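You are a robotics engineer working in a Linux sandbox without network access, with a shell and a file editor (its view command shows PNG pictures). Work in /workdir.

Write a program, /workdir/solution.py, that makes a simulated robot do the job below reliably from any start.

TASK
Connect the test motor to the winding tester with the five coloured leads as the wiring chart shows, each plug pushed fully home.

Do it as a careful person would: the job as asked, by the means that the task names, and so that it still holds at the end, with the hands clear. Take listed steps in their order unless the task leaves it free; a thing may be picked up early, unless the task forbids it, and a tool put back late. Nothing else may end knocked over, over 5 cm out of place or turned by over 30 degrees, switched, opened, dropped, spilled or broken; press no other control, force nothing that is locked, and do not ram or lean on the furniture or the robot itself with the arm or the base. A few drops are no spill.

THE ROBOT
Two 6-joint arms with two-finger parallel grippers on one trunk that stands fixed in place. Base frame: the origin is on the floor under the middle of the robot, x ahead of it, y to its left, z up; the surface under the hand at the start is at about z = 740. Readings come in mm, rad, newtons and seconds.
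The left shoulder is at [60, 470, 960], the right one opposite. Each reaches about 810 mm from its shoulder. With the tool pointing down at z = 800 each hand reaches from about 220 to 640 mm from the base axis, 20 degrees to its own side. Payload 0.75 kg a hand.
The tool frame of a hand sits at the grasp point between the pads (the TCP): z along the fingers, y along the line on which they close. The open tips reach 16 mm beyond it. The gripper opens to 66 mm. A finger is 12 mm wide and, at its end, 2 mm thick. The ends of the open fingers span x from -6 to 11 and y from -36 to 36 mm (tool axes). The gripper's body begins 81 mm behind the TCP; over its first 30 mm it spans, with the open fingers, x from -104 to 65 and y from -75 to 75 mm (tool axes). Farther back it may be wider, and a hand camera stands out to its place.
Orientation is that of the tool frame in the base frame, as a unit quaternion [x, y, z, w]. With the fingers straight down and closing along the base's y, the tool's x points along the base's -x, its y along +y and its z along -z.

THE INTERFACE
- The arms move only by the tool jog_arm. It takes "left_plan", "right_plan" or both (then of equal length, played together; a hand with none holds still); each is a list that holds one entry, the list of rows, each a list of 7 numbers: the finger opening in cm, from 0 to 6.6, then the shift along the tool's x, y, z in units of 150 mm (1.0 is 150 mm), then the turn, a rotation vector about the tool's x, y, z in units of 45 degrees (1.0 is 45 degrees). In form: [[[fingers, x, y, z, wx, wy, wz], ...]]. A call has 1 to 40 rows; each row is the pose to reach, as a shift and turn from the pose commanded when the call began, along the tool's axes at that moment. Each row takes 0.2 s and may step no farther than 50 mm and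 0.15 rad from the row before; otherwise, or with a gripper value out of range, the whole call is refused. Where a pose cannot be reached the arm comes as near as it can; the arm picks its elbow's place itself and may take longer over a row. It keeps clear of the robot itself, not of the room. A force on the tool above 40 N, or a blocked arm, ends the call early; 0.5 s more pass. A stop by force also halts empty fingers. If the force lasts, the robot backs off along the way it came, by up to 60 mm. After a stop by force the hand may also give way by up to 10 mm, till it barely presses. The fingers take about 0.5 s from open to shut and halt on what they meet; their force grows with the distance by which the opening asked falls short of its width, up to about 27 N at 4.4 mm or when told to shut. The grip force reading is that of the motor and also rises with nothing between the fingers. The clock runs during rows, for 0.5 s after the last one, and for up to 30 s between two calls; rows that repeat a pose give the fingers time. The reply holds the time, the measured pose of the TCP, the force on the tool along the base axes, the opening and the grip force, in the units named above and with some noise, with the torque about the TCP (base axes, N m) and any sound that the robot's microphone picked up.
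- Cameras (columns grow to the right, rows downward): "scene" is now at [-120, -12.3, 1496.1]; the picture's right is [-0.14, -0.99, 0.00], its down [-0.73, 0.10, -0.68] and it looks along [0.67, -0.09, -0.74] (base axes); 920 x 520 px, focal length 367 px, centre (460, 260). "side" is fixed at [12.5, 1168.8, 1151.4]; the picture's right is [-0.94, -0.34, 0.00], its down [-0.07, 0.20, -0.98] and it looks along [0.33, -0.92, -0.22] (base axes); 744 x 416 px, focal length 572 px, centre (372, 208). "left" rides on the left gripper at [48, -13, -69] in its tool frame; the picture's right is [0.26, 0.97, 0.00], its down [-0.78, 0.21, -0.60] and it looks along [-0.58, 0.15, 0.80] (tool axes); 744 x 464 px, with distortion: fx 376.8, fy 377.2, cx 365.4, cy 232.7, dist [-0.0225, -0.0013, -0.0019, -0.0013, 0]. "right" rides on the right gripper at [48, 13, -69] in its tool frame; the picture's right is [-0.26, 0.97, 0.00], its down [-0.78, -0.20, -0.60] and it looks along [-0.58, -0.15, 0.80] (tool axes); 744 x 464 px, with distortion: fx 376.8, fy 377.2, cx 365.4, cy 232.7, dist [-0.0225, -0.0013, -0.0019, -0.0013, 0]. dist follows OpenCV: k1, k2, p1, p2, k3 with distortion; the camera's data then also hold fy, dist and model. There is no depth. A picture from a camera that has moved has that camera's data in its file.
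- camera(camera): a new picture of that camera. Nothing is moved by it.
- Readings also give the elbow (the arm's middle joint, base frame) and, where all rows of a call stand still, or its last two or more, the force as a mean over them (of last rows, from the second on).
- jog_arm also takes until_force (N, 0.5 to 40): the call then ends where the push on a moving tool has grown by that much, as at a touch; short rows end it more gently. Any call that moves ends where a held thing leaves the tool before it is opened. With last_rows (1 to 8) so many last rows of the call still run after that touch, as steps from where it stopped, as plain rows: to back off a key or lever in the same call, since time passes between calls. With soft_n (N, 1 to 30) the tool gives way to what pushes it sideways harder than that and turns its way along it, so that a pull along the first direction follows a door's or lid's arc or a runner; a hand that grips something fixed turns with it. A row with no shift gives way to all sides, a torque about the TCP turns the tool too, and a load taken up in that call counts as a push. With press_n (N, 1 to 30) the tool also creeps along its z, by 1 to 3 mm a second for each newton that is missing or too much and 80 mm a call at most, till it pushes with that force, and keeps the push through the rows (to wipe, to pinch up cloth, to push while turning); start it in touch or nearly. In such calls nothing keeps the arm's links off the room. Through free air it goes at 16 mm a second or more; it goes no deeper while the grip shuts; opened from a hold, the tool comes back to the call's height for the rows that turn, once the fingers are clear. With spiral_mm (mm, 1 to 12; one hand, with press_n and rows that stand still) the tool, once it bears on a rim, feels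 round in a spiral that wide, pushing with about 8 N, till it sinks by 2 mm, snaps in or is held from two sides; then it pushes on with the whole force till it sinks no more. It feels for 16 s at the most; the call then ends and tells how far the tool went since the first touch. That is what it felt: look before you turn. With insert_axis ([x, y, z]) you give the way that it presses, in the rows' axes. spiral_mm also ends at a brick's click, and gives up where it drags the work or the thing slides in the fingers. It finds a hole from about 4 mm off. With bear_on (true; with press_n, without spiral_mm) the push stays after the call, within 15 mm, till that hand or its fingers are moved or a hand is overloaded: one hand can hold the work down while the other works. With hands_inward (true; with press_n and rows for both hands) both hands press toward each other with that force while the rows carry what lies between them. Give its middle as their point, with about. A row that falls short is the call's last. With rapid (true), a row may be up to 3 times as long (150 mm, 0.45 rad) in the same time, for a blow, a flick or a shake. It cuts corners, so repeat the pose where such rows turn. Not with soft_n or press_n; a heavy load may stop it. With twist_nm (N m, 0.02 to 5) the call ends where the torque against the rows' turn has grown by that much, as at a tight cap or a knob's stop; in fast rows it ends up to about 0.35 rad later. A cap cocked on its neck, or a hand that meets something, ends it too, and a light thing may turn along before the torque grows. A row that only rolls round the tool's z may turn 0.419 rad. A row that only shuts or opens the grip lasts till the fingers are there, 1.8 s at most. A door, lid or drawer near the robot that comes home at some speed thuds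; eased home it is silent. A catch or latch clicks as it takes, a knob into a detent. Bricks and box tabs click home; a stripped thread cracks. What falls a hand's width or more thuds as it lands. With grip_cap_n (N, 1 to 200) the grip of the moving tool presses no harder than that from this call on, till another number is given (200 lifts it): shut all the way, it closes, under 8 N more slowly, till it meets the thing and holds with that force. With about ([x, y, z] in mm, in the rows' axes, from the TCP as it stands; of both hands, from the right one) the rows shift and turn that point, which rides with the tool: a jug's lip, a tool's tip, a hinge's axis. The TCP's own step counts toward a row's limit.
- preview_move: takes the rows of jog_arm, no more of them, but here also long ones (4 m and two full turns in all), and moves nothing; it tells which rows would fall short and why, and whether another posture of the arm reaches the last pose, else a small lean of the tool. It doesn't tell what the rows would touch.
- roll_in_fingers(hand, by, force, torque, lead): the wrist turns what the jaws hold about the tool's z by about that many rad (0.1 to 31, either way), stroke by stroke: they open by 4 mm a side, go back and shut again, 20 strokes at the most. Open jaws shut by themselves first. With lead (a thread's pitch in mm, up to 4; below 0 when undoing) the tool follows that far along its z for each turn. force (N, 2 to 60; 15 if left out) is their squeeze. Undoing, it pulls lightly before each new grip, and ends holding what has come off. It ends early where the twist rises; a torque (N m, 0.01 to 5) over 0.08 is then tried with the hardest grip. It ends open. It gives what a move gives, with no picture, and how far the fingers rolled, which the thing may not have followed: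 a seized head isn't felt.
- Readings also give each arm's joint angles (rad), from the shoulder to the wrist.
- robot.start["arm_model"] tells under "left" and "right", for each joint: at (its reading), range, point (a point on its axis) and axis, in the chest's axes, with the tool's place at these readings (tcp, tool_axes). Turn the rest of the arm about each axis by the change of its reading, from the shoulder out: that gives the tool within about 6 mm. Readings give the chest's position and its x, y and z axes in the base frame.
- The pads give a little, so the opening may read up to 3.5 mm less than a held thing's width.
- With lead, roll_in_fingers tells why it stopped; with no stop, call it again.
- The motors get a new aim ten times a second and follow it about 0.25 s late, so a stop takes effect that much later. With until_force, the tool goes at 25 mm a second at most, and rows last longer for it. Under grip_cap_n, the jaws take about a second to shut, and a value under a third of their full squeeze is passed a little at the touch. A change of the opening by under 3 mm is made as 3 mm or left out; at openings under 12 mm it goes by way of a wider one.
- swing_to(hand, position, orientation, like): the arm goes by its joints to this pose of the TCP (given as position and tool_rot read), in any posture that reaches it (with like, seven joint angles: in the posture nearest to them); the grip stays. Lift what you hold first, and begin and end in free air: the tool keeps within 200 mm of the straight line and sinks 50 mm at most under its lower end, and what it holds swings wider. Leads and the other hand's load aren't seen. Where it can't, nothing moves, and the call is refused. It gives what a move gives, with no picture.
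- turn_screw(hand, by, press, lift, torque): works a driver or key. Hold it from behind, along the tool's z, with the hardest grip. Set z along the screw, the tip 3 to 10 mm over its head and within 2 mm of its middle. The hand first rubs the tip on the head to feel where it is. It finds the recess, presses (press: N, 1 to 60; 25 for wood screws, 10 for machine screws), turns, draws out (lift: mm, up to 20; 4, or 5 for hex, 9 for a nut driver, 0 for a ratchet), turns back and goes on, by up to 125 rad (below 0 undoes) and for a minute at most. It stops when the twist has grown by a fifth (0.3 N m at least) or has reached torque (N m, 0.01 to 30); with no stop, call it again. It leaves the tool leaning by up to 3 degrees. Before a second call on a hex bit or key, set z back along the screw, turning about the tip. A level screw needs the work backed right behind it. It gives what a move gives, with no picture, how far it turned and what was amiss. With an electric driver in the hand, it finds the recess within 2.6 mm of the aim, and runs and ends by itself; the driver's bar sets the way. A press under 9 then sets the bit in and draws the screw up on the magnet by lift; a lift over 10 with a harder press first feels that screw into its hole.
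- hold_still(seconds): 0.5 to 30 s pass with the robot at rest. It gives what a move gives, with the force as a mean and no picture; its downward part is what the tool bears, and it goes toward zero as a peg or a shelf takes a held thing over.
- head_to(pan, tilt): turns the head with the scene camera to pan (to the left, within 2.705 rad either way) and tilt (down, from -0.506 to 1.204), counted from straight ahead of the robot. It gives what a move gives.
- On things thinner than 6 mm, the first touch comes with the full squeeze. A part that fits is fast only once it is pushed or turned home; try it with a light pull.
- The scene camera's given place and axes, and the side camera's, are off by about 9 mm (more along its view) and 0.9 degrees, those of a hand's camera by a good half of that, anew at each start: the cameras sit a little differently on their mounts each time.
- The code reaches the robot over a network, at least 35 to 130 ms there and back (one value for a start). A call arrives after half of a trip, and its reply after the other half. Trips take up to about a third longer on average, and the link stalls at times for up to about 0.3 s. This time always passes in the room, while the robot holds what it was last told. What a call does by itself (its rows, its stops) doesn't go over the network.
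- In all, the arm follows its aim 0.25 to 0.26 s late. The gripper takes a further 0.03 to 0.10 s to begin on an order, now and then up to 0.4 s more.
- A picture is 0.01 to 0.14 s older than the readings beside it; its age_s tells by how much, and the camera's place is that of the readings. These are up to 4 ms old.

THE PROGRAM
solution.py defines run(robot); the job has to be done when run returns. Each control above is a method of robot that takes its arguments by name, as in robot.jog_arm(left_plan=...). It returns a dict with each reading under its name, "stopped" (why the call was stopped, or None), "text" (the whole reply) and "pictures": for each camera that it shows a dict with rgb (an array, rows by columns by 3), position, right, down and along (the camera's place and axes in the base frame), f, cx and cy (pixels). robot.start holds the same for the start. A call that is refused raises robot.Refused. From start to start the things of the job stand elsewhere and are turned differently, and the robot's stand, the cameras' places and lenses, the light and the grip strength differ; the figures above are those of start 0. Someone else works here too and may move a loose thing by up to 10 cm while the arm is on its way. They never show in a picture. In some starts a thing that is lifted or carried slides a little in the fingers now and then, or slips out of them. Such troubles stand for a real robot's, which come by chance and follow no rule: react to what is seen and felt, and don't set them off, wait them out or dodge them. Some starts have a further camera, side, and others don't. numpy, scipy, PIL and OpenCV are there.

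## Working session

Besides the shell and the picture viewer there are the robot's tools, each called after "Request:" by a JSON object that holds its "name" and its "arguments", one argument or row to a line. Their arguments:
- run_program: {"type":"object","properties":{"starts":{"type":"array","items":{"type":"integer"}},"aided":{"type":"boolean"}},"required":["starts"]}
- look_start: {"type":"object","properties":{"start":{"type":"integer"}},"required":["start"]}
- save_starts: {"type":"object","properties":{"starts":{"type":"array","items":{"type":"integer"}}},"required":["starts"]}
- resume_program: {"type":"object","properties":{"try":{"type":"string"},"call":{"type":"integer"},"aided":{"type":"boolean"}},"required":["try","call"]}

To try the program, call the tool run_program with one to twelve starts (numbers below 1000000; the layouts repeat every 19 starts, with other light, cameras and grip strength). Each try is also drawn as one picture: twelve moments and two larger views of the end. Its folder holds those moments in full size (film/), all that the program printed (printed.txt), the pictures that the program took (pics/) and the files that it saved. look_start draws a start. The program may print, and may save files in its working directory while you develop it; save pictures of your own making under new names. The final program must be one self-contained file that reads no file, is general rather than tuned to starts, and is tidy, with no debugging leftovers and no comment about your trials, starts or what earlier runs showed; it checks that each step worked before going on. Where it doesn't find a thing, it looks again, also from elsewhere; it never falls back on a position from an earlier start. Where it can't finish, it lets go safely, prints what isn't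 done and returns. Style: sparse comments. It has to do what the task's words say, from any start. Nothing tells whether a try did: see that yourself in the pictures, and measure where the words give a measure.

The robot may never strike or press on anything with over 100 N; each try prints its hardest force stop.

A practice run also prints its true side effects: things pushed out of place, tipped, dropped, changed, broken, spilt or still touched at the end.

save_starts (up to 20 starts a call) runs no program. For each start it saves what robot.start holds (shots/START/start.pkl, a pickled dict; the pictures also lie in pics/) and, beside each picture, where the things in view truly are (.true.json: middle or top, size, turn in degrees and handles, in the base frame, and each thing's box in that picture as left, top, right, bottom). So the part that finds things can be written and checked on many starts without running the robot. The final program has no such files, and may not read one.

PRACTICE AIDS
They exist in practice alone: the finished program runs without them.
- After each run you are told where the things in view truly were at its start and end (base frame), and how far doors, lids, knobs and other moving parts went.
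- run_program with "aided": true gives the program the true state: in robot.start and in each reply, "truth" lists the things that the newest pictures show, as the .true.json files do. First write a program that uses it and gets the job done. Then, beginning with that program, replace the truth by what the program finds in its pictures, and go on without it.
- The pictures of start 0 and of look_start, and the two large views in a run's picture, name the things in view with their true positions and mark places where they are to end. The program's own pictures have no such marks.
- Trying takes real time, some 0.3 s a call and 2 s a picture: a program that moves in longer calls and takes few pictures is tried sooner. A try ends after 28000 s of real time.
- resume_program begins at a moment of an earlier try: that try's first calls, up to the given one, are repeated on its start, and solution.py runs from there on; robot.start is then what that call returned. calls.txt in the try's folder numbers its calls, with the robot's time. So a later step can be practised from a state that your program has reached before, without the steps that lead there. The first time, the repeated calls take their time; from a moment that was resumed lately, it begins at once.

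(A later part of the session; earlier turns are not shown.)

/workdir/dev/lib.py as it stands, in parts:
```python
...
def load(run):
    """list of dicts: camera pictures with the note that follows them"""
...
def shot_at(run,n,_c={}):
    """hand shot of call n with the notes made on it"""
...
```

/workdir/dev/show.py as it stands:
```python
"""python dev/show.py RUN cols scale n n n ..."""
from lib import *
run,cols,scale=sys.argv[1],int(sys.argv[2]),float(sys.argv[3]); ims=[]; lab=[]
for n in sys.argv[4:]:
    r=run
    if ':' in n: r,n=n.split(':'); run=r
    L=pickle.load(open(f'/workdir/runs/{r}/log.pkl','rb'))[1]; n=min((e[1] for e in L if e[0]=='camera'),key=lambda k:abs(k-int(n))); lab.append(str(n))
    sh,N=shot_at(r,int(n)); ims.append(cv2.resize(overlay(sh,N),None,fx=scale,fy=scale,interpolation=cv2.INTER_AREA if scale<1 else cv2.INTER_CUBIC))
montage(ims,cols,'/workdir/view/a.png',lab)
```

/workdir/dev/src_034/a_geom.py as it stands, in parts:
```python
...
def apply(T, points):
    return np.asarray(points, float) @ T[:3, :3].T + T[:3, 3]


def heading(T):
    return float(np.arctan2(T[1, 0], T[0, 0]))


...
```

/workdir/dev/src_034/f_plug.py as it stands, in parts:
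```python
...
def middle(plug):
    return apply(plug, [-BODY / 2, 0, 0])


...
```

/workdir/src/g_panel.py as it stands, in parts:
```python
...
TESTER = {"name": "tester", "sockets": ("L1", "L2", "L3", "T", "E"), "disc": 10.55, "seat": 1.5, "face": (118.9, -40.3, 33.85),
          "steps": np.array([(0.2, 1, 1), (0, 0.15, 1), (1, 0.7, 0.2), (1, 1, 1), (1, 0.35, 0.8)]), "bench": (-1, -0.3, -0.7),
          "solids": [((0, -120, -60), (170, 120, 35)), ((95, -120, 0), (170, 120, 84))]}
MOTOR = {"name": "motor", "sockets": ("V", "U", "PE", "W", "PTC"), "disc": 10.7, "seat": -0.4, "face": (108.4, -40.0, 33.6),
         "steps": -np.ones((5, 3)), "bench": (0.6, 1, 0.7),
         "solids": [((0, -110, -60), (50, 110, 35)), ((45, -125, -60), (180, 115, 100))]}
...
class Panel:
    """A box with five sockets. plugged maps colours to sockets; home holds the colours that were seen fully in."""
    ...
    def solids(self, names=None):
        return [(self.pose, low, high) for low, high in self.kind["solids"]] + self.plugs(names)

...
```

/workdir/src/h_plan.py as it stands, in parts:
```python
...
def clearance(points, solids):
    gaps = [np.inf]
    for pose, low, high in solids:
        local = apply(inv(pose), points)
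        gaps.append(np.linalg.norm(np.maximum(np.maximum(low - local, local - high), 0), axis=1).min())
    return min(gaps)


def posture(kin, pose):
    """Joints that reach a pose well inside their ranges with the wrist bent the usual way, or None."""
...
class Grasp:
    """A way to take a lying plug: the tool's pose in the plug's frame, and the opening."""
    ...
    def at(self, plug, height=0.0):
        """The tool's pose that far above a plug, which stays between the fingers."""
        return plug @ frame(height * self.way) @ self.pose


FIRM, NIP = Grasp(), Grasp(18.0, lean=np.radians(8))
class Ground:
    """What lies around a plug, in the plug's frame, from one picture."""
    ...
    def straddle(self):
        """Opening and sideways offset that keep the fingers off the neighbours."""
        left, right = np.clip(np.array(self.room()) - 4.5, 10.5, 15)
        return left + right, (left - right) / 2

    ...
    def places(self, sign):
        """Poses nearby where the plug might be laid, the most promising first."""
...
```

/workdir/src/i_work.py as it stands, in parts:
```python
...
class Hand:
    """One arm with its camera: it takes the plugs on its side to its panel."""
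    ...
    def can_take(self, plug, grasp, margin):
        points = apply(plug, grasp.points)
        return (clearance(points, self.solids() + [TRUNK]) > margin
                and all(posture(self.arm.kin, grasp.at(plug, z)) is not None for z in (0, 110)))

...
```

Request:
{"name": "run_program", "arguments": {
  "starts": [56,57,58,59,60,61,62,63,64,65,66,67]
}}

```text
start 56: the program ran to its end; ended at 758 s after 671 calls; force stops 0; side effects: none; picture: runs/034_start56/film.png
truly, at the start (base frame, mm): red test lead middle [377.0, -20.0, 743.0]; red plug middle [370.0, 300.0, 747.0], turned 1.0 degrees; red plug middle [385.0, -341.0, 747.0], turned 2.0 degrees; yellow test lead middle [274.0, 90.0, 743.0]; yellow plug middle [291.0, 410.0, 747.0], turned -3.0 degrees; yellow plug middle [256.0, -230.0, 747.0], turned -3.0 degrees; blue test lead middle [480.0, 112.0, 743.0]; blue plug middle [521.0, 430.0, 747.0], turned -7.0 degrees; blue plug middle [408.0, -199.0, 747.0], turned -24.0 degrees; black test lead middle [446.0, 0.0, 743.0]; black plug middle [455.0, 320.0, 747.0], turned -2.0 degrees; black plug middle [437.0, -320.0, 747.0], turned -4.0 degrees; green test lead middle [347.0, 164.0, 743.0]; green plug middle [367.0, 484.0, 747.0], turned -4.0 degrees; green plug middle [327.0, -156.0, 747.0], turned -4.0 degrees; test motor middle [605.0, -105.0, 810.0], turned -96.0 degrees
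truly, at the end (base frame, mm): red test lead middle [369.0, 75.0, 758.0]; red plug middle [511.0, 264.0, 782.0], turned 90.0 degrees; red plug middle [505.0, -55.0, 782.0], turned 84.0 degrees; yellow test lead middle [347.0, 97.0, 758.0]; yellow plug middle [508.0, 224.0, 782.0], turned -95.0 degrees; yellow plug middle [509.0, -15.0, 782.0], turned 84.0 degrees; blue test lead middle [353.0, 41.0, 760.0]; blue plug middle [504.0, 184.0, 782.0], turned -95.0 degrees; blue plug middle [497.0, -135.0, 782.0], turned 149.0 degrees; black test lead middle [363.0, 27.0, 758.0]; black plug middle [501.0, 145.0, 782.0], turned -95.0 degrees; black plug middle [493.0, -175.0, 782.0], turned 84.0 degrees; green test lead middle [346.0, 58.0, 760.0]; green plug middle [497.0, 105.0, 782.0], turned -95.0 degrees; green plug middle [501.0, -95.0, 782.0], turned 85.0 degrees; thumb nut middle [355.0, 550.0, 747.0], turned -90.0 degrees
All ten plugs are home.

start 57: the program ran to its end; ended at 675 s after 623 calls; force stops 0; side effects: none; picture: runs/034_start57/film.png
truly, at the start (base frame, mm): red test lead middle [371.0, -21.0, 743.0]; red plug middle [370.0, 300.0, 747.0], turned 0.0 degrees; red plug middle [373.0, -341.0, 747.0], turned 0.0 degrees; yellow test lead middle [284.0, -42.0, 743.0]; yellow plug middle [303.0, 278.0, 747.0], turned -4.0 degrees; yellow plug middle [264.0, -362.0, 747.0], turned -4.0 degrees; blue test lead middle [429.0, -3.0, 743.0]; blue plug middle [443.0, 317.0, 747.0], turned -2.0 degrees; blue plug middle [416.0, -324.0, 747.0], turned -2.0 degrees; black test lead middle [489.0, -63.0, 743.0]; black plug middle [478.0, 257.0, 747.0], turned 2.0 degrees; black plug middle [500.0, -384.0, 747.0], turned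 2.0 degrees; green test lead middle [329.0, 46.0, 743.0]; green plug middle [329.0, 367.0, 747.0], turned 0.0 degrees; green plug middle [328.0, -274.0, 747.0], turned 0.0 degrees; test motor middle [636.0, -187.0, 810.0], turned -95.0 degrees
truly, at the end (base frame, mm): red test lead middle [390.0, 11.0, 755.0]; red plug middle [519.0, 220.0, 782.0], turned -84.0 degrees; red plug middle [536.0, -138.0, 782.0], turned 85.0 degrees; yellow test lead middle [377.0, 14.0, 757.0]; yellow plug middle [523.0, 180.0, 782.0], turned -84.0 degrees; yellow plug middle [539.0, -99.0, 782.0], turned 85.0 degrees; blue test lead middle [381.0, -27.0, 756.0]; blue plug middle [527.0, 140.0, 782.0], turned -84.0 degrees; blue plug middle [529.0, -218.0, 782.0], turned 85.0 degrees; black test lead middle [388.0, -50.0, 757.0]; black plug middle [532.0, 100.0, 782.0], turned -84.0 degrees; black plug middle [525.0, -258.0, 782.0], turned 85.0 degrees; green test lead middle [383.0, -16.0, 759.0]; green plug middle [536.0, 60.0, 782.0], turned -84.0 degrees; green plug middle [532.0, -178.0, 782.0], turned 85.0 degrees; thumb nut middle [355.0, 500.0, 747.0], turned -90.0 degrees
All ten plugs are home.

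start 58: the program ran to its end; ended at 768 s after 724 calls; force stops 0; side effects: none; picture: runs/034_start58/film.png
truly, at the start (base frame, mm): red test lead middle [336.0, 92.0, 743.0]; red plug middle [322.0, 407.0, 747.0], turned -6.0 degrees; red plug middle [365.0, -224.0, 747.0], turned 4.0 degrees; yellow test lead middle [266.0, -58.0, 743.0]; yellow plug middle [267.0, 263.0, 747.0], turned 0.0 degrees; yellow plug middle [265.0, -378.0, 747.0], turned 0.0 degrees; blue test lead middle [425.0, 2.0, 743.0]; blue plug middle [404.0, 322.0, 747.0], turned 4.0 degrees; blue plug middle [445.0, -318.0, 747.0], turned 4.0 degrees; black test lead middle [471.0, -18.0, 743.0]; black plug middle [458.0, 303.0, 747.0], turned 2.0 degrees; black plug middle [484.0, -338.0, 747.0], turned 2.0 degrees; green test lead middle [318.0, 12.0, 744.0]; green plug middle [352.0, 326.0, 747.0], turned -9.0 degrees; green plug middle [321.0, -305.0, 747.0], turned -2.0 degrees; test motor middle [628.0, -156.0, 810.0], turned -104.0 degrees
truly, at the end (base frame, mm): red test lead middle [360.0, 58.0, 757.0]; red plug middle [495.0, 218.0, 782.0], turned -85.0 degrees; red plug middle [536.0, -92.0, 782.0], turned 77.0 degrees; yellow test lead middle [360.0, 49.0, 758.0]; yellow plug middle [498.0, 178.0, 782.0], turned -85.0 degrees; yellow plug middle [545.0, -53.0, 782.0], turned 76.0 degrees; blue test lead middle [371.0, -11.0, 758.0]; blue plug middle [501.0, 139.0, 782.0], turned -86.0 degrees; blue plug middle [517.0, -170.0, 782.0], turned -104.0 degrees; black test lead middle [369.0, -62.0, 756.0]; black plug middle [504.0, 99.0, 782.0], turned -85.0 degrees; black plug middle [507.0, -209.0, 782.0], turned 76.0 degrees; green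 test lead middle [357.0, 4.0, 760.0]; green plug middle [507.0, 59.0, 782.0], turned -85.0 degrees; green plug middle [526.0, -131.0, 782.0], turned 76.0 degrees; thumb nut middle [355.0, 500.0, 747.0], turned -90.0 degrees
T: the black plug has slid in the fingers
L3: the blue plug has slid in the fingers
All ten plugs are home.

start 59: the program ran to its end; ended at 747 s after 651 calls; force stops 0; side effects: none; picture: runs/034_start59/film.png
truly, at the start (base frame, mm): red test lead middle [362.0, 147.0, 743.0]; red plug middle [343.0, 467.0, 747.0], turned 3.0 degrees; red plug middle [382.0, -173.0, 747.0], turned 3.0 degrees; yellow test lead middle [257.0, -1.0, 743.0]; yellow plug middle [257.0, 320.0, 747.0], turned 0.0 degrees; yellow plug middle [257.0, -321.0, 747.0], turned 0.0 degrees; blue test lead middle [437.0, 100.0, 743.0]; blue plug middle [429.0, 420.0, 747.0], turned 1.0 degrees; blue plug middle [445.0, -221.0, 747.0], turned 1.0 degrees; black test lead middle [483.0, 4.0, 743.0]; black plug middle [500.0, 324.0, 747.0], turned -3.0 degrees; black plug middle [465.0, -316.0, 747.0], turned -3.0 degrees; green test lead middle [318.0, 110.0, 743.0]; green plug middle [306.0, 430.0, 747.0], turned 2.0 degrees; green plug middle [329.0, -211.0, 747.0], turned 2.0 degrees; test motor middle [629.0, -145.0, 810.0], turned -97.0 degrees
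truly, at the end (base frame, mm): red test lead middle [380.0, 82.0, 757.0]; red plug middle [531.0, 255.0, 782.0], turned -85.0 degrees; red plug middle [530.0, -92.0, 782.0], turned 83.0 degrees; yellow test lead middle [376.0, 77.0, 757.0]; yellow plug middle [534.0, 215.0, 782.0], turned -85.0 degrees; yellow plug middle [535.0, -52.0, 782.0], turned 83.0 degrees; blue test lead middle [392.0, 28.0, 760.0]; blue plug middle [538.0, 175.0, 782.0], turned -85.0 degrees; blue plug middle [520.0, -171.0, 782.0], turned -97.0 degrees; black test lead middle [396.0, -49.0, 755.0]; black plug middle [541.0, 136.0, 782.0], turned -85.0 degrees; black plug middle [515.0, -211.0, 782.0], turned 83.0 degrees; green test lead middle [381.0, 29.0, 759.0]; green plug middle [545.0, 96.0, 782.0], turned -85.0 degrees; green plug middle [525.0, -131.0, 782.0], turned 83.0 degrees; thumb nut middle [355.0, 550.0, 747.0], turned -90.0 degrees
All ten plugs are home.

start 60: the program ran to its end; ended at 730 s after 641 calls; force stops 0; side effects: none; picture: runs/034_start60/film.png
truly, at the start (base frame, mm): red test lead middle [381.0, 121.0, 743.0]; red plug middle [402.0, 441.0, 747.0], turned -4.0 degrees; red plug middle [360.0, -199.0, 747.0], turned -4.0 degrees; yellow test lead middle [289.0, 95.0, 743.0]; yellow plug middle [302.0, 415.0, 747.0], turned -2.0 degrees; yellow plug middle [275.0, -225.0, 747.0], turned -2.0 degrees; blue test lead middle [411.0, 3.0, 743.0]; blue plug middle [408.0, 324.0, 747.0], turned 0.0 degrees; blue plug middle [413.0, -317.0, 747.0], turned 0.0 degrees; black test lead middle [474.0, 45.0, 743.0]; black plug middle [465.0, 365.0, 747.0], turned 2.0 degrees; black plug middle [484.0, -276.0, 747.0], turned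 2.0 degrees; green test lead middle [310.0, 13.0, 743.0]; green plug middle [340.0, 332.0, 747.0], turned -5.0 degrees; green plug middle [280.0, -306.0, 747.0], turned -5.0 degrees; test motor middle [595.0, -103.0, 810.0], turned -89.0 degrees
truly, at the end (base frame, mm): red test lead middle [375.0, 117.0, 756.0]; red plug middle [530.0, 312.0, 782.0], turned -98.0 degrees; red plug middle [489.0, -66.0, 782.0], turned 91.0 degrees; yellow test lead middle [353.0, 128.0, 757.0]; yellow plug middle [525.0, 273.0, 782.0], turned -98.0 degrees; yellow plug middle [488.0, -26.0, 782.0], turned 91.0 degrees; blue test lead middle [375.0, 33.0, 753.0]; blue plug middle [519.0, 233.0, 782.0], turned -97.0 degrees; blue plug middle [491.0, -146.0, 782.0], turned 91.0 degrees; black test lead middle [369.0, 17.0, 755.0]; black plug middle [514.0, 193.0, 782.0], turned -98.0 degrees; black plug middle [492.0, -186.0, 782.0], turned 91.0 degrees; green test lead middle [349.0, 66.0, 757.0]; green plug middle [509.0, 154.0, 782.0], turned -98.0 degrees; green plug middle [490.0, -106.0, 782.0], turned 91.0 degrees; thumb nut middle [355.0, 550.0, 747.0], turned -90.0 degrees
All ten plugs are home.

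start 61: the program ran to its end; ended at 720 s after 656 calls; force stops 0; side effects: none; picture: runs/034_start61/film.png
truly, at the start (base frame, mm): red test lead middle [382.0, 65.0, 743.0]; red plug middle [357.0, 384.0, 747.0], turned 5.0 degrees; red plug middle [409.0, -255.0, 747.0], turned 5.0 degrees; yellow test lead middle [281.0, -55.0, 743.0]; yellow plug middle [282.0, 266.0, 747.0], turned 0.0 degrees; yellow plug middle [279.0, -375.0, 747.0], turned 0.0 degrees; blue test lead middle [419.0, -41.0, 743.0]; blue plug middle [408.0, 279.0, 747.0], turned 2.0 degrees; blue plug middle [429.0, -362.0, 747.0], turned 2.0 degrees; black test lead middle [482.0, -10.0, 743.0]; black plug middle [460.0, 310.0, 747.0], turned 4.0 degrees; black plug middle [503.0, -329.0, 747.0], turned 4.0 degrees; green test lead middle [360.0, -44.0, 743.0]; green plug middle [345.0, 276.0, 747.0], turned 3.0 degrees; green plug middle [376.0, -364.0, 747.0], turned 3.0 degrees; winding tester middle [634.0, 154.0, 802.0], turned -91.0 degrees
truly, at the end (base frame, mm): red test lead middle [375.0, 48.0, 756.0]; red plug middle [536.0, 235.0, 782.0], turned -91.0 degrees; red plug middle [492.0, -122.0, 782.0], turned 95.0 degrees; yellow test lead middle [364.0, 24.0, 762.0]; yellow plug middle [535.0, 196.0, 782.0], turned -94.0 degrees; yellow plug middle [488.0, -82.0, 782.0], turned 95.0 degrees; blue test lead middle [375.0, -30.0, 754.0]; blue plug middle [534.0, 155.0, 782.0], turned -91.0 degrees; blue plug middle [499.0, -201.0, 782.0], turned 95.0 degrees; black test lead middle [374.0, -49.0, 756.0]; black plug middle [534.0, 116.0, 782.0], turned -91.0 degrees; black plug middle [502.0, -241.0, 782.0], turned 95.0 degrees; green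 test lead middle [372.0, -37.0, 756.0]; green plug middle [533.0, 75.0, 782.0], turned -91.0 degrees; green plug middle [495.0, -162.0, 782.0], turned 95.0 degrees; thumb nut middle [355.0, 500.0, 747.0], turned -90.0 degrees
All ten plugs are home.

start 62: the program ran to its end; ended at 686 s after 649 calls; force stops 0; side effects: none; picture: runs/034_start62/film.png
truly, at the start (base frame, mm): red test lead middle [387.0, 9.0, 743.0]; red plug middle [384.0, 330.0, 747.0], turned 1.0 degrees; red plug middle [390.0, -311.0, 747.0], turned 1.0 degrees; yellow test lead middle [299.0, 4.0, 743.0]; yellow plug middle [301.0, 324.0, 747.0], turned 0.0 degrees; yellow plug middle [296.0, -317.0, 747.0], turned 0.0 degrees; blue test lead middle [443.0, 15.0, 743.0]; blue plug middle [436.0, 335.0, 747.0], turned 1.0 degrees; blue plug middle [450.0, -306.0, 747.0], turned 1.0 degrees; black test lead middle [503.0, -38.0, 743.0]; black plug middle [490.0, 282.0, 747.0], turned 2.0 degrees; black plug middle [516.0, -359.0, 747.0], turned 2.0 degrees; green test lead middle [337.0, -32.0, 743.0]; green plug middle [340.0, 288.0, 747.0], turned -1.0 degrees; green plug middle [334.0, -353.0, 747.0], turned -1.0 degrees; test motor middle [618.0, -144.0, 810.0], turned -74.0 degrees
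truly, at the end (base frame, mm): red test lead middle [370.0, 2.0, 757.0]; red plug middle [517.0, 205.0, 782.0], turned 152.0 degrees; red plug middle [507.0, -133.0, 782.0], turned 106.0 degrees; yellow test lead middle [361.0, -12.0, 757.0]; yellow plug middle [525.0, 166.0, 782.0], turned -79.0 degrees; yellow plug middle [496.0, -95.0, 782.0], turned 106.0 degrees; blue test lead middle [388.0, -51.0, 759.0]; blue plug middle [532.0, 126.0, 782.0], turned -79.0 degrees; blue plug middle [528.0, -210.0, 782.0], turned -74.0 degrees; black test lead middle [395.0, -102.0, 755.0]; black plug middle [540.0, 87.0, 782.0], turned -79.0 degrees; black plug middle [539.0, -249.0, 782.0], turned 106.0 degrees; green test lead middle [378.0, -43.0, 757.0]; green plug middle [547.0, 48.0, 782.0], turned -79.0 degrees; green plug middle [517.0, -172.0, 782.0], turned 106.0 degrees; thumb nut middle [355.0, 500.0, 747.0], turned -90.0 degrees
PTC: the black plug has slid in the fingers
All ten plugs are home.

start 63: the program ran to its end; ended at 737 s after 705 calls; force stops 0; side effects: none; picture: runs/034_start63/film.png
truly, at the start (base frame, mm): red test lead middle [393.0, 68.0, 743.0]; red plug middle [411.0, 388.0, 747.0], turned -5.0 degrees; red plug middle [379.0, -252.0, 747.0], turned -3.0 degrees; yellow test lead middle [287.0, -50.0, 743.0]; yellow plug middle [225.0, 260.0, 747.0], turned 24.0 degrees; yellow plug middle [292.0, -370.0, 747.0], turned -3.0 degrees; blue test lead middle [419.0, -40.0, 743.0]; blue plug middle [481.0, 272.0, 748.0], turned -21.0 degrees; blue plug middle [416.0, -360.0, 747.0], turned 1.0 degrees; black test lead middle [478.0, -39.0, 743.0]; black plug middle [458.0, 281.0, 747.0], turned 4.0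 degrees; black plug middle [497.0, -359.0, 747.0], turned 3.0 degrees; green test lead middle [320.0, 41.0, 743.0]; green plug middle [306.0, 359.0, 747.0], turned 2.0 degrees; green plug middle [332.0, -277.0, 747.0], turned 3.0 degrees; winding tester middle [623.0, 130.0, 802.0], turned -95.0 degrees
truly, at the end (base frame, mm): red test lead middle [393.0, 24.0, 756.0]; red plug middle [532.0, 219.0, 782.0], turned -95.0 degrees; red plug middle [534.0, -130.0, 782.0], turned 96.0 degrees; yellow test lead middle [372.0, 42.0, 757.0]; yellow plug middle [528.0, 179.0, 782.0], turned -95.0 degrees; yellow plug middle [530.0, -90.0, 782.0], turned 96.0 degrees; blue test lead middle [391.0, -45.0, 757.0]; blue plug middle [524.0, 139.0, 782.0], turned -95.0 degrees; blue plug middle [542.0, -210.0, 782.0], turned 96.0 degrees; black test lead middle [398.0, -70.0, 754.0]; black plug middle [521.0, 99.0, 782.0], turned -95.0 degrees; black plug middle [545.0, -250.0, 782.0], turned 96.0 degrees; green test lead middle [371.0, -30.0, 758.0]; green plug middle [517.0, 59.0, 782.0], turned -95.0 degrees; green plug middle [538.0, -170.0, 782.0], turned 96.0 degrees; thumb nut middle [355.0, 500.0, 747.0], turned -90.0 degrees
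PTC: the black plug has slid in the fingers
All ten plugs are home.

start 64: the program ran to its end; ended at 829 s after 772 calls; force stops 0; side effects: none; picture: runs/034_start64/film.png
truly, at the start (base frame, mm): red test lead middle [362.0, 47.0, 743.0]; red plug middle [412.0, 364.0, 747.0], turned -9.0 degrees; red plug middle [311.0, -269.0, 747.0], turned -9.0 degrees; yellow test lead middle [279.0, -112.0, 743.0]; yellow plug middle [270.0, 202.0, 747.0], turned 6.0 degrees; yellow plug middle [284.0, -428.0, 747.0], turned -12.0 degrees; blue test lead middle [419.0, -50.0, 743.0]; blue plug middle [430.0, 271.0, 747.0], turned -2.0 degrees; blue plug middle [408.0, -370.0, 747.0], turned -2.0 degrees; black test lead middle [468.0, 7.0, 743.0]; black plug middle [475.0, 328.0, 747.0], turned -1.0 degrees; black plug middle [462.0, -313.0, 747.0], turned -1.0 degrees; green test lead middle [291.0, -9.0, 744.0]; green plug middle [294.0, 306.0, 747.0], turned -1.0 degrees; green plug middle [258.0, -321.0, 747.0], turned -9.0 degrees; winding tester middle [619.0, 129.0, 802.0], turned -87.0 degrees
truly, at the end (base frame, mm): red test lead middle [372.0, 8.0, 756.0]; red plug middle [515.0, 204.0, 782.0], turned -87.0 degrees; red plug middle [508.0, -154.0, 782.0], turned 85.0 degrees; yellow test lead middle [360.0, 14.0, 756.0]; yellow plug middle [517.0, 164.0, 782.0], turned -87.0 degrees; yellow plug middle [511.0, -114.0, 782.0], turned 85.0 degrees; blue test lead middle [378.0, -73.0, 756.0]; blue plug middle [519.0, 124.0, 782.0], turned -87.0 degrees; blue plug middle [501.0, -233.0, 782.0], turned 86.0 degrees; black test lead middle [370.0, -60.0, 757.0]; black plug middle [520.0, 84.0, 782.0], turned -87.0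 degrees; black plug middle [497.0, -273.0, 782.0], turned 85.0 degrees; green test lead middle [356.0, -42.0, 758.0]; green plug middle [523.0, 45.0, 782.0], turned -87.0 degrees; green plug middle [504.0, -193.0, 782.0], turned 85.0 degrees; thumb nut middle [355.0, 450.0, 747.0], turned -90.0 degrees
PTC: the black plug has slid in the fingers
W: the blue plug has slid in the fingers
W: the blue plug has slid in the fingers
All ten plugs are home.

start 65: the program ran to its end; ended at 925 s after 788 calls; force stops 0; side effects: none; picture: runs/034_start65/film.png
truly, at the start (base frame, mm): red test lead middle [449.0, 174.0, 743.0]; red plug middle [502.0, 489.0, 747.0], turned -11.0 degrees; red plug middle [389.0, -139.0, 747.0], turned -14.0 degrees; yellow test lead middle [296.0, 60.0, 743.0]; yellow plug middle [372.0, 363.0, 747.0], turned -32.0 degrees; yellow plug middle [289.0, -259.0, 747.0], turned -2.0 degrees; blue test lead middle [484.0, 67.0, 743.0]; blue plug middle [446.0, 385.0, 747.0], turned 7.0 degrees; blue plug middle [521.0, -251.0, 747.0], turned 7.0 degrees; black test lead middle [425.0, 92.0, 743.0]; black plug middle [406.0, 411.0, 747.0], turned 9.0 degrees; black plug middle [459.0, -224.0, 747.0], turned 3.0 degrees; green test lead middle [302.0, 196.0, 743.0]; green plug middle [289.0, 513.0, 747.0], turned -2.0 degrees; green plug middle [323.0, -122.0, 747.0], turned 5.0 degrees; test motor middle [600.0, -27.0, 810.0], turned -88.0 degrees
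truly, at the end (base frame, mm): red test lead middle [369.0, 181.0, 758.0]; red plug middle [513.0, 342.0, 782.0], turned -97.0 degrees; red plug middle [494.0, 9.0, 782.0], turned 92.0 degrees; yellow test lead middle [342.0, 163.0, 757.0]; yellow plug middle [509.0, 302.0, 782.0], turned -96.0 degrees; yellow plug middle [493.0, 50.0, 782.0], turned 92.0 degrees; blue test lead middle [369.0, 65.0, 755.0]; blue plug middle [504.0, 263.0, 782.0], turned -96.0 degrees; blue plug middle [497.0, -70.0, 782.0], turned 90.0 degrees; black test lead middle [358.0, 68.0, 756.0]; black plug middle [500.0, 223.0, 782.0], turned -96.0 degrees; black plug middle [498.0, -110.0, 782.0], turned 92.0 degrees; green test lead middle [351.0, 132.0, 757.0]; green plug middle [496.0, 183.0, 782.0], turned -96.0 degrees; green plug middle [495.0, -30.0, 782.0], turned 92.0 degrees; varnish pot middle [390.0, -575.0, 767.0], turned -90.0 degrees
W: the blue plug could not be got clear
W: the blue plug could not be got clear
All ten plugs are home.

start 66: the program ran to its end; ended at 679 s after 637 calls; force stops 0; side effects: none; picture: runs/034_start66/film.png
truly, at the start (base frame, mm): red test lead middle [380.0, 67.0, 743.0]; red plug middle [377.0, 387.0, 747.0], turned 0.0 degrees; red plug middle [401.0, -253.0, 749.0], turned 9.0 degrees; yellow test lead middle [279.0, -29.0, 743.0]; yellow plug middle [297.0, 291.0, 747.0], turned -3.0 degrees; yellow plug middle [261.0, -349.0, 747.0], turned -3.0 degrees; blue test lead middle [413.0, -66.0, 743.0]; blue plug middle [411.0, 254.0, 747.0], turned 0.0 degrees; blue plug middle [415.0, -387.0, 747.0], turned 0.0 degrees; black test lead middle [481.0, -48.0, 743.0]; black plug middle [473.0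, 272.0, 747.0], turned 1.0 degrees; black plug middle [489.0, -369.0, 747.0], turned 1.0 degrees; green test lead middle [362.0, -62.0, 743.0]; green plug middle [355.0, 258.0, 747.0], turned 1.0 degrees; green plug middle [370.0, -383.0, 747.0], turned 2.0 degrees; test motor middle [631.0, -120.0, 810.0], turned -87.0 degrees
truly, at the end (base frame, mm): red test lead middle [387.0, 57.0, 755.0]; red plug middle [531.0, 240.0, 782.0], turned -96.0 degrees; red plug middle [524.0, -85.0, 782.0], turned 93.0 degrees; yellow test lead middle [366.0, 72.0, 756.0]; yellow plug middle [527.0, 200.0, 782.0], turned -96.0 degrees; yellow plug middle [522.0, -45.0, 782.0], turned 93.0 degrees; blue test lead middle [377.0, 13.0, 756.0]; blue plug middle [522.0, 160.0, 782.0], turned -97.0 degrees; blue plug middle [528.0, -165.0, 782.0], turned 93.0 degrees; black test lead middle [387.0, -52.0, 754.0]; black plug middle [518.0, 121.0, 782.0], turned -96.0 degrees; black plug middle [530.0, -205.0, 782.0], turned 93.0 degrees; green test lead middle [360.0, 3.0, 756.0]; green plug middle [514.0, 81.0, 782.0], turned 115.0 degrees; green plug middle [526.0, -125.0, 782.0], turned 93.0 degrees; thumb nut middle [355.0, 500.0, 747.0], turned -90.0 degrees
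All ten plugs are home.

start 67: the program ran to its end; ended at 1436 s after 1167 calls; force stops 0; side effects: none; picture: runs/034_start67/film.png
truly, at the start (base frame, mm): red test lead middle [468.0, 85.0, 743.0]; red plug middle [508.0, 401.0, 747.0], turned -10.0 degrees; red plug middle [457.0, -235.0, 747.0], turned -1.0 degrees; yellow test lead middle [292.0, -60.0, 744.0]; yellow plug middle [372.0, 246.0, 748.0], turned -25.0 degrees; yellow plug middle [283.0, -379.0, 747.0], turned 1.0 degrees; blue test lead middle [352.0, 62.0, 743.0]; blue plug middle [342.0, 382.0, 747.0], turned 2.0 degrees; blue plug middle [362.0, -258.0, 747.0], turned 2.0 degrees; black test lead middle [498.0, -42.0, 744.0]; black plug middle [467.0, 276.0, 747.0], turned 2.0 degrees; black plug middle [535.0, -360.0, 747.0], turned 6.0 degrees; green test lead middle [284.0, 66.0, 743.0]; green plug middle [264.0, 381.0, 747.0], turned 2.0 degrees; green plug middle [306.0, -251.0, 747.0], turned 5.0 degrees; winding tester middle [629.0, 126.0, 802.0], turned -96.0 degrees
truly, at the end (base frame, mm): red test lead middle [413.0, 72.0, 754.0]; red plug middle [540.0, 217.0, 782.0], turned -97.0 degrees; red plug middle [543.0, -144.0, 782.0], turned 86.0 degrees; yellow test lead middle [394.0, 2.0, 756.0]; yellow plug middle [535.0, 177.0, 782.0], turned -96.0 degrees; yellow plug middle [545.0, -105.0, 782.0], turned 87.0 degrees; blue test lead middle [389.0, -30.0, 756.0]; blue plug middle [530.0, 137.0, 782.0], turned -96.0 degrees; blue plug middle [538.0, -224.0, 782.0], turned 88.0 degrees; black test lead middle [441.0, -37.0, 750.0]; black plug middle [526.0, 97.0, 782.0], turned -96.0 degrees; black plug middle [526.0, -321.0, 747.0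], turned 14.0 degrees; green test lead middle [373.0, -39.0, 757.0]; green plug middle [521.0, 58.0, 782.0], turned -97.0 degrees; green plug middle [541.0, -185.0, 782.0], turned 86.0 degrees; thumb nut middle [355.0, 500.0, 747.0], turned -90.0 degrees
U: the arm was stopped
L2: the arm was stopped
PTC: the black plug could not be got clear
PTC: the black plug could not be got clear
PTC: the black plug could not be got clear
PTC: the black plug could not be got clear
PTC: the black plug could not be got clear
PTC: the black plug could not be got clear
PTC: the black plug could not be got clear
PTC: the black plug could not be got clear
PTC: the black plug could not be got clear
PTC: the black plug could not be got clear
Not done: black to motor PTC
```

```bash
cd /workdir && python dev/brief.py 034 | grep -v "way{None:2}$" | cut -c1-260 | awk '/== 034_start6[57]/{p=1;print;next} /==/{p=0} p' | head -50; echo; grep -n " job black PTC" runs/034_start67/notes.txt | head -4;  awk '/ job black PTC/{c++} c>=1 && c<=4' runs/034_start67/notes.txt | grep -v " feel \| aim \| press \| down " | cut -c1-130 | head -60
```

```text
== 034_start65
101 r blue>W <107 r tow blue None> <113 r tow blue None> <119 r tow blue None> <125 r tow blue None> <131 r tow blue None> <137 r tow blue None> <143 r tow blue None> <149 r tow blue None> <149 r trouble the blue plug could not be got clear>
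156 r blue>W <162 r tow blue None> <168 r tow blue None> <174 r tow blue None> <180 r tow blue None> <186 r tow blue None> <192 r tow blue None> <198 r tow blue None> <204 r tow blue None> <204 r trouble the blue plug could not be got clear>
211 r red>U held x4.9 z0.1 p0 g14.5 |8 SNAP F9 lag44 n9 out-0.06
All ten plugs are home.
== 034_start67
30 r red>U <thud stopped in row 4 (right hand): the held thing@47> <47 r trouble the arm was stopped>
114 l green>E held x3.1 z0.9 p-1 g14.7 |10 SNAP F9 lag39 n6 out-0.55
176 r green>PE |4 bias[-0. -0.1 0.8] |7 SNAP F9 lag29 n7 out-0.19
299 l yellow>L2 way{None:2,blue:np.float64(1.5)}
305 l yellow>L2 room[12.5 22.]C shift@307 <None stopped in row 1 (left hand): the held thing@321> <321 l trouble the arm was stopped>
432 l black>T MISS@434 way{yellow:2,blue:np.float64(1.5)}
600 r black>PTC <606 r tow black None> <612 r tow black None> <618 r tow black None> <624 r tow black None> <630 r tow black None> <636 r tow black None> <642 r tow black None> <648 r tow black None> <648 r trouble the black plug could not be got clear>
655 r black>PTC <661 r tow black None> <667 r tow black None> <673 r tow black None> <679 r tow black None> <685 r tow black None> <691 r tow black None> <697 r tow black None> <703 r tow black None> <703 r trouble the black plug could not be got clear>
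710 r black>PTC <716 r tow black None> <722 r tow black None> <728 r tow black None> <734 r tow black None> <740 r tow black None> <746 r tow black None> <752 r tow black None> <758 r tow black None> <758 r trouble the black plug could not be got clear>
765 r black>PTC <771 r tow black None> <777 r tow black None> <783 r tow black None> <789 r tow black None> <795 r tow black None> <801 r tow black None> <807 r tow black None> <813 r tow black None> <813 r trouble the black plug could not be got clear>
820 r black>PTC <826 r tow black None> <832 r tow black None> <838 r tow black None> <844 r tow black None> <850 r tow black None> <856 r tow black None> <862 r tow black None> <868 r tow black None> <868 r trouble the black plug could not be got clear>
875 r black>PTC <881 r tow black None> <887 r tow black None> <893 r tow black None> <899 r tow black None> <905 r tow black None> <911 r tow black None> <917 r tow black None> <923 r tow black None> <923 r trouble the black plug could not be got clear>
930 r black>PTC <936 r tow black None> <942 r tow black None> <948 r tow black None> <954 r tow black None> <960 r tow black None> <966 r tow black None> <972 r tow black None> <978 r tow black None> <978 r trouble the black plug could not be got clear>
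985 r black>PTC <991 r tow black None> <997 r tow black None> <1003 r tow black None> <1009 r tow black None> <1015 r tow black None> <1021 r tow black None> <1027 r tow black None> <1033 r tow black None> <1033 r trouble the black plug could not be got clear>
1040 r black>PTC <1046 r tow black None> <1052 r tow black None> <1058 r tow black None> <1064 r tow black None> <1070 r tow black None> <1076 r tow black None> <1082 r tow black None> <1088 r tow black None> <1088 r trouble the black plug could not be got cle
1095 r black>PTC <1101 r tow black None> <1107 r tow black None> <1113 r tow black None> <1119 r tow black None> <1125 r tow black None> <1131 r tow black None> <1137 r tow black None> <1143 r tow black None> <1143 r trouble the black plug could not be got cle
Not done: black to motor PTC

561:595 r job black PTC set()
565:600 r job black PTC set()
591:652 r job black PTC set()
594:655 r job black PTC set()
595 r job black PTC set()
597 r sight black score 0.88 plug [ 528. -356.  745.] -84 0.74/107
599 r sight black score 0.88 plug [ 526. -323.  742.] -78 0.68/98
599 r size {'blue': 2}
600 r job black PTC set()
602 r sight black score 0.88 plug [ 524. -323.  741.] -79 0.73/107
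602 r ground [22. 22.] False False
606 r tow black None
608 r sight black score 0.89 plug [ 524. -322.  740.] -78 0.77/111
608 r ground [22. 22.] False False
612 r tow black None
614 r sight black score 0.87 plug [ 525. -323.  740.] -78 0.72/104
614 r ground [22. 22.] False False
618 r tow black None
620 r sight black score 0.89 plug [ 524. -322.  740.] -78 0.72/106
620 r ground [22. 22.] False False
624 r tow black None
626 r sight black score 0.86 plug [ 524. -322.  740.] -79 0.70/102
626 r ground [22. 22.] False False
630 r tow black None
632 r sight black score 0.87 plug [ 524. -322.  741.] -79 0.72/105
632 r ground [22. 22.] False False
636 r tow black None
638 r sight black score 0.88 plug [ 525. -322.  740.] -79 0.74/109
638 r ground [22. 22.] False False
642 r tow black None
644 r sight black score 0.88 plug [ 524. -323.  740.] -79 0.73/108
644 r ground [22. 22.] False False
648 r tow black None
648 r trouble the black plug could not be got clear
652 r job black PTC set()
654 r sight black score 0.86 plug [ 524. -323.  739.] -78 0.73/106
654 r size {'blue': 2}
655 r job black PTC set()
657 r sight black score 0.88 plug [ 524. -323.  741.] -79 0.71/104
657 r ground [22. 22.] False False
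661 r tow black None
663 r sight black score 0.89 plug [ 524. -323.  739.] -79 0.71/103
663 r ground [22. 22.] False False
667 r tow black None
669 r sight black score 0.87 plug [ 524. -323.  740.] -78 0.70/102
669 r ground [22. 22.] False False
673 r tow black None
675 r sight black score 0.88 plug [ 524. -323.  741.] -79 0.70/102
675 r ground [22. 22.] False False
679 r tow black None
681 r sight black score 0.87 plug [ 525. -322.  742.] -78 0.74/107
681 r ground [22. 22.] False False
685 r tow black None
687 r sight black score 0.87 plug [ 524. -322.  741.] -78 0.73/108
687 r ground [22. 22.] False False
691 r tow black None
693 r sight black score 0.87 plug [ 524. -323.  740.] -78 0.74/109
693 r ground [22. 22.] False False
697 r tow black None
699 r sight black score 0.87 plug [ 524. -323.  740.] -78 0.71/103
699 r ground [22. 22.] False False
703 r tow black None
703 r trouble the black plug could not be got clear
```

```bash
cd /workdir/dev && awk '$1>=96 && $1<=110' ../runs/034_start65/notes.txt | cut -c1-120; awk '$1>=20 && $1<=112' ../runs/034_start67/notes.txt | grep -v " feel \| aim \| press \| down " | cut -c1-130; python show.py 034_start67 3 0.66 602 604 606 034_start65:103 105 107
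```

```text
96 r job blue W set()
98 r sight blue score 1.00 plug [ 534. -270.  745.] -84 0.92/133
100 r sight blue score 1.00 plug [ 522. -241.  745.] -87 0.93/136
100 r size {None: 2}
101 r job blue W set()
103 r sight blue score 1.00 plug [ 522. -241.  745.] -87 0.94/138
103 r ground [22. 22.] False False
107 r tow blue None
109 r sight blue score 1.00 plug [ 521. -241.  746.] -87 0.94/138
109 r ground [22. 22.] False False
21 r survey red score 0.98 plug [ 466. -226.  745.] -90
21 r survey yellow score 0.99 plug [ 288. -369.  745.] -90
21 r survey blue score 1.00 plug [ 369. -249.  745.] -90
21 r survey black score 0.88 plug [ 538. -358.  745.] -90
21 r survey green score 0.97 plug [ 315. -240.  745.] -84
23 r survey red score 1.00 plug [ 456. -230.  745.] -90
23 r survey yellow score 0.98 plug [ 282. -365.  745.] -90
23 r survey blue score 1.00 plug [ 362. -250.  745.] -90
23 r survey black score 0.90 plug [ 528. -356.  745.] -84
23 r survey green score 0.99 plug [ 308. -240.  745.] -84
24 l job black T set()
26 l sight black score 0.88 plug [484. 293. 745.] 96 0.69/102
26 l size {'red': 3.5}
27 r job red U set()
29 r sight red score 0.99 plug [ 456. -230.  745.] -90 0.85/125
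29 r size {None: 2}
30 r job red U set()
32 r sight red score 1.00 plug [ 451. -236.  740.] -93 0.86/127
32 r ground [22. 22.] False False
35 r sight red score 0.99 plug [ 451. -236.  740.] -93 0.88/129
37 r sight red score 0.99 plug [ 451. -240.  741.] -93 0.87/128
47    !! thud stopped in row 4 (right hand): the held thing left the tool; the commanded pose is now the measured one
47 r trouble the arm was stopped
51 r job red U set()
53 r sight red score 0.59 plug [ 451. -241.  740.] -93 0.32/31
55 r sight red score 1.00 plug [ 385. -225.  745.] -105 0.83/122
55 r size {None: 2}
56 r job red U set()
58 r sight red score 1.00 plug [ 378. -225.  741.] -117 0.84/123
58 r ground [22. 22.] False False
61 r sight red score 1.00 plug [ 378. -225.  741.] -117 0.83/121
63 r sight red score 1.00 plug [ 379. -229.  741.] -118 0.84/123
73 r hoist 0
75 r view 0.83/200 panel [ 545. -178.  778.] -6
79 r bias [0. 0. 0.]
104    !! snap None
110 r view 0.86/258 panel [ 544. -177.  776.] -6
110 r check red 0.88/107 out 0.06 tint 1.00
111 l job green E set()
```

View /workdir/view/a.png

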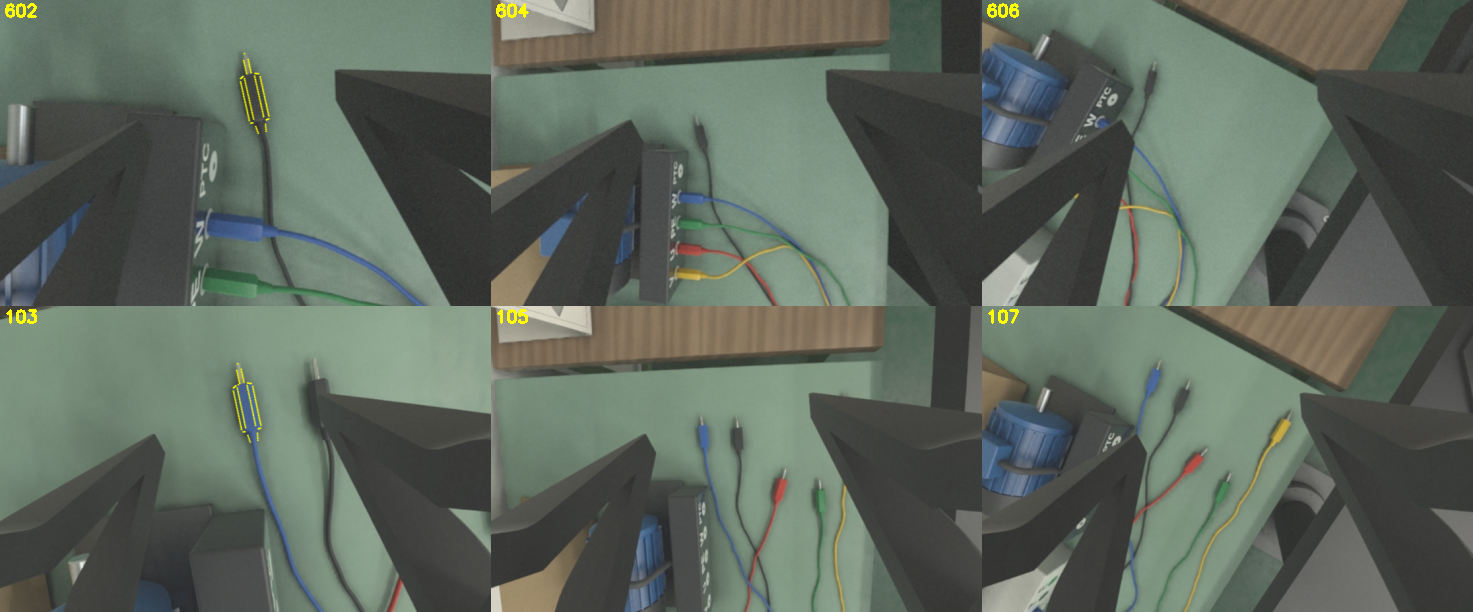

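```bash
cd /workdir/dev && cat > plan1.py <<'E'
from lib import *
import time
def setup(run,n):
    sh,N=shot_at(run,n); v=N['ground']
    st,L=pickle.load(open(f'/workdir/runs/{run}/log.pkl','rb'))
    class R: start=st
    panels=[Panel(TESTER),Panel(MOTOR)]
    hands=[Hand(R,side,p,panels) for side,p in zip(('left','right'),panels)]
    for h,S in zip(hands,v['all']): h.lying,h.panel.pose,h.panel.plugged=S['lying'],S['ppose'],S['home']
    h=hands[v['side']=='right']; c=N['sight']['colour']; plug=h.lying[c]
    return h,c,plug,Ground(sh,c,plug)
if __name__=='__main__':
  for run,n in (('034_start67',602),('034_start65',103)):
    h,c,plug,g=setup(run,n); print(run,middle(plug).round(),np.degrees(heading(plug)).round())
    opening, offset = g.straddle()
    for yaw in (0,np.pi):
      for roll in (0,14,-14,27,-27):
        out=[]
        for lean in (32,20,8,0,-12):
            G=Grasp(min(opening,22 if roll else 24),0,np.radians(lean),np.radians(roll),yaw,0.5*(roll==0))
            out.append('%3.0f%s%s'%(clearance(apply(plug,G.points),h.solids()),*['+-'[posture(h.arm.kin,G.at(plug,z)) is None] for z in(0,110)]))
        print('yaw %.0f roll %3d'%(np.degrees(yaw),roll),*out)
    P=g.places(h.sign); print(len(P),sum(h.can_take(p,FIRM,12) for p in P),sum(h.can_take(p,FIRM,25) for p in P))
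    X=np.array([[*middle(p)[:2],np.degrees(heading(p))] for p in P]); print(np.percentile(X,[0,10,50,90,100],axis=0).round().T)
E
python plan1.py
```

```text
034_start67 [ 521. -305.  740.] -78.0
yaw 0 roll   0   0++   0++   0++   0++   0++
yaw 0 roll  14   0++   0++   0++   0++   1++
yaw 0 roll -14   0++   0++   0++   0++   0++
yaw 0 roll  27   0++   5++   7++   8-+  11++
yaw 0 roll -27   0--   0--   0--   0--   0+-
yaw 180 roll   0   4++   0++   0++   0++   0++
yaw 180 roll  14   0++   0++   0++   0++   0++
yaw 180 roll -14  12++   6++   0++   0++   0++
yaw 180 roll  27   0+-   0+-   0+-   0--   0--
yaw 180 roll -27  17++  16++  10-+   8-+   6++
600 1 0
[[ 465.  488.  519.  553.  586.]
 [-340. -319. -293. -263. -236.]
 [-110. -100.  -80.  -50.  -20.]]
034_start65 [ 521. -223.  746.] -87.0
yaw 0 roll   0   0++   0++   7++   9++  10++
yaw 0 roll  14   0++   0++   8++  25++  38++
yaw 0 roll -14   0--   0--   0+-   0++   0++
yaw 0 roll  27   0++   0++  15++  28++  48-+
yaw 0 roll -27   0--   0--   0--   0--   0--
yaw 180 roll   0  53++  32++  13++   1++   0++
yaw 180 roll  14  53++  32++  12++   0++   0+-
yaw 180 roll -14  60++  41++  25++  19++   4++
yaw 180 roll  27  54+-  32--  12--   0--   0--
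yaw 180 roll -27  69++  59-+  44++  29++   8++
600 0 0
[[ 484.  498.  526.  560.  581.]
 [-255. -235. -211. -174. -153.]
 [-110. -110.  -80.  -60.  -30.]]
```

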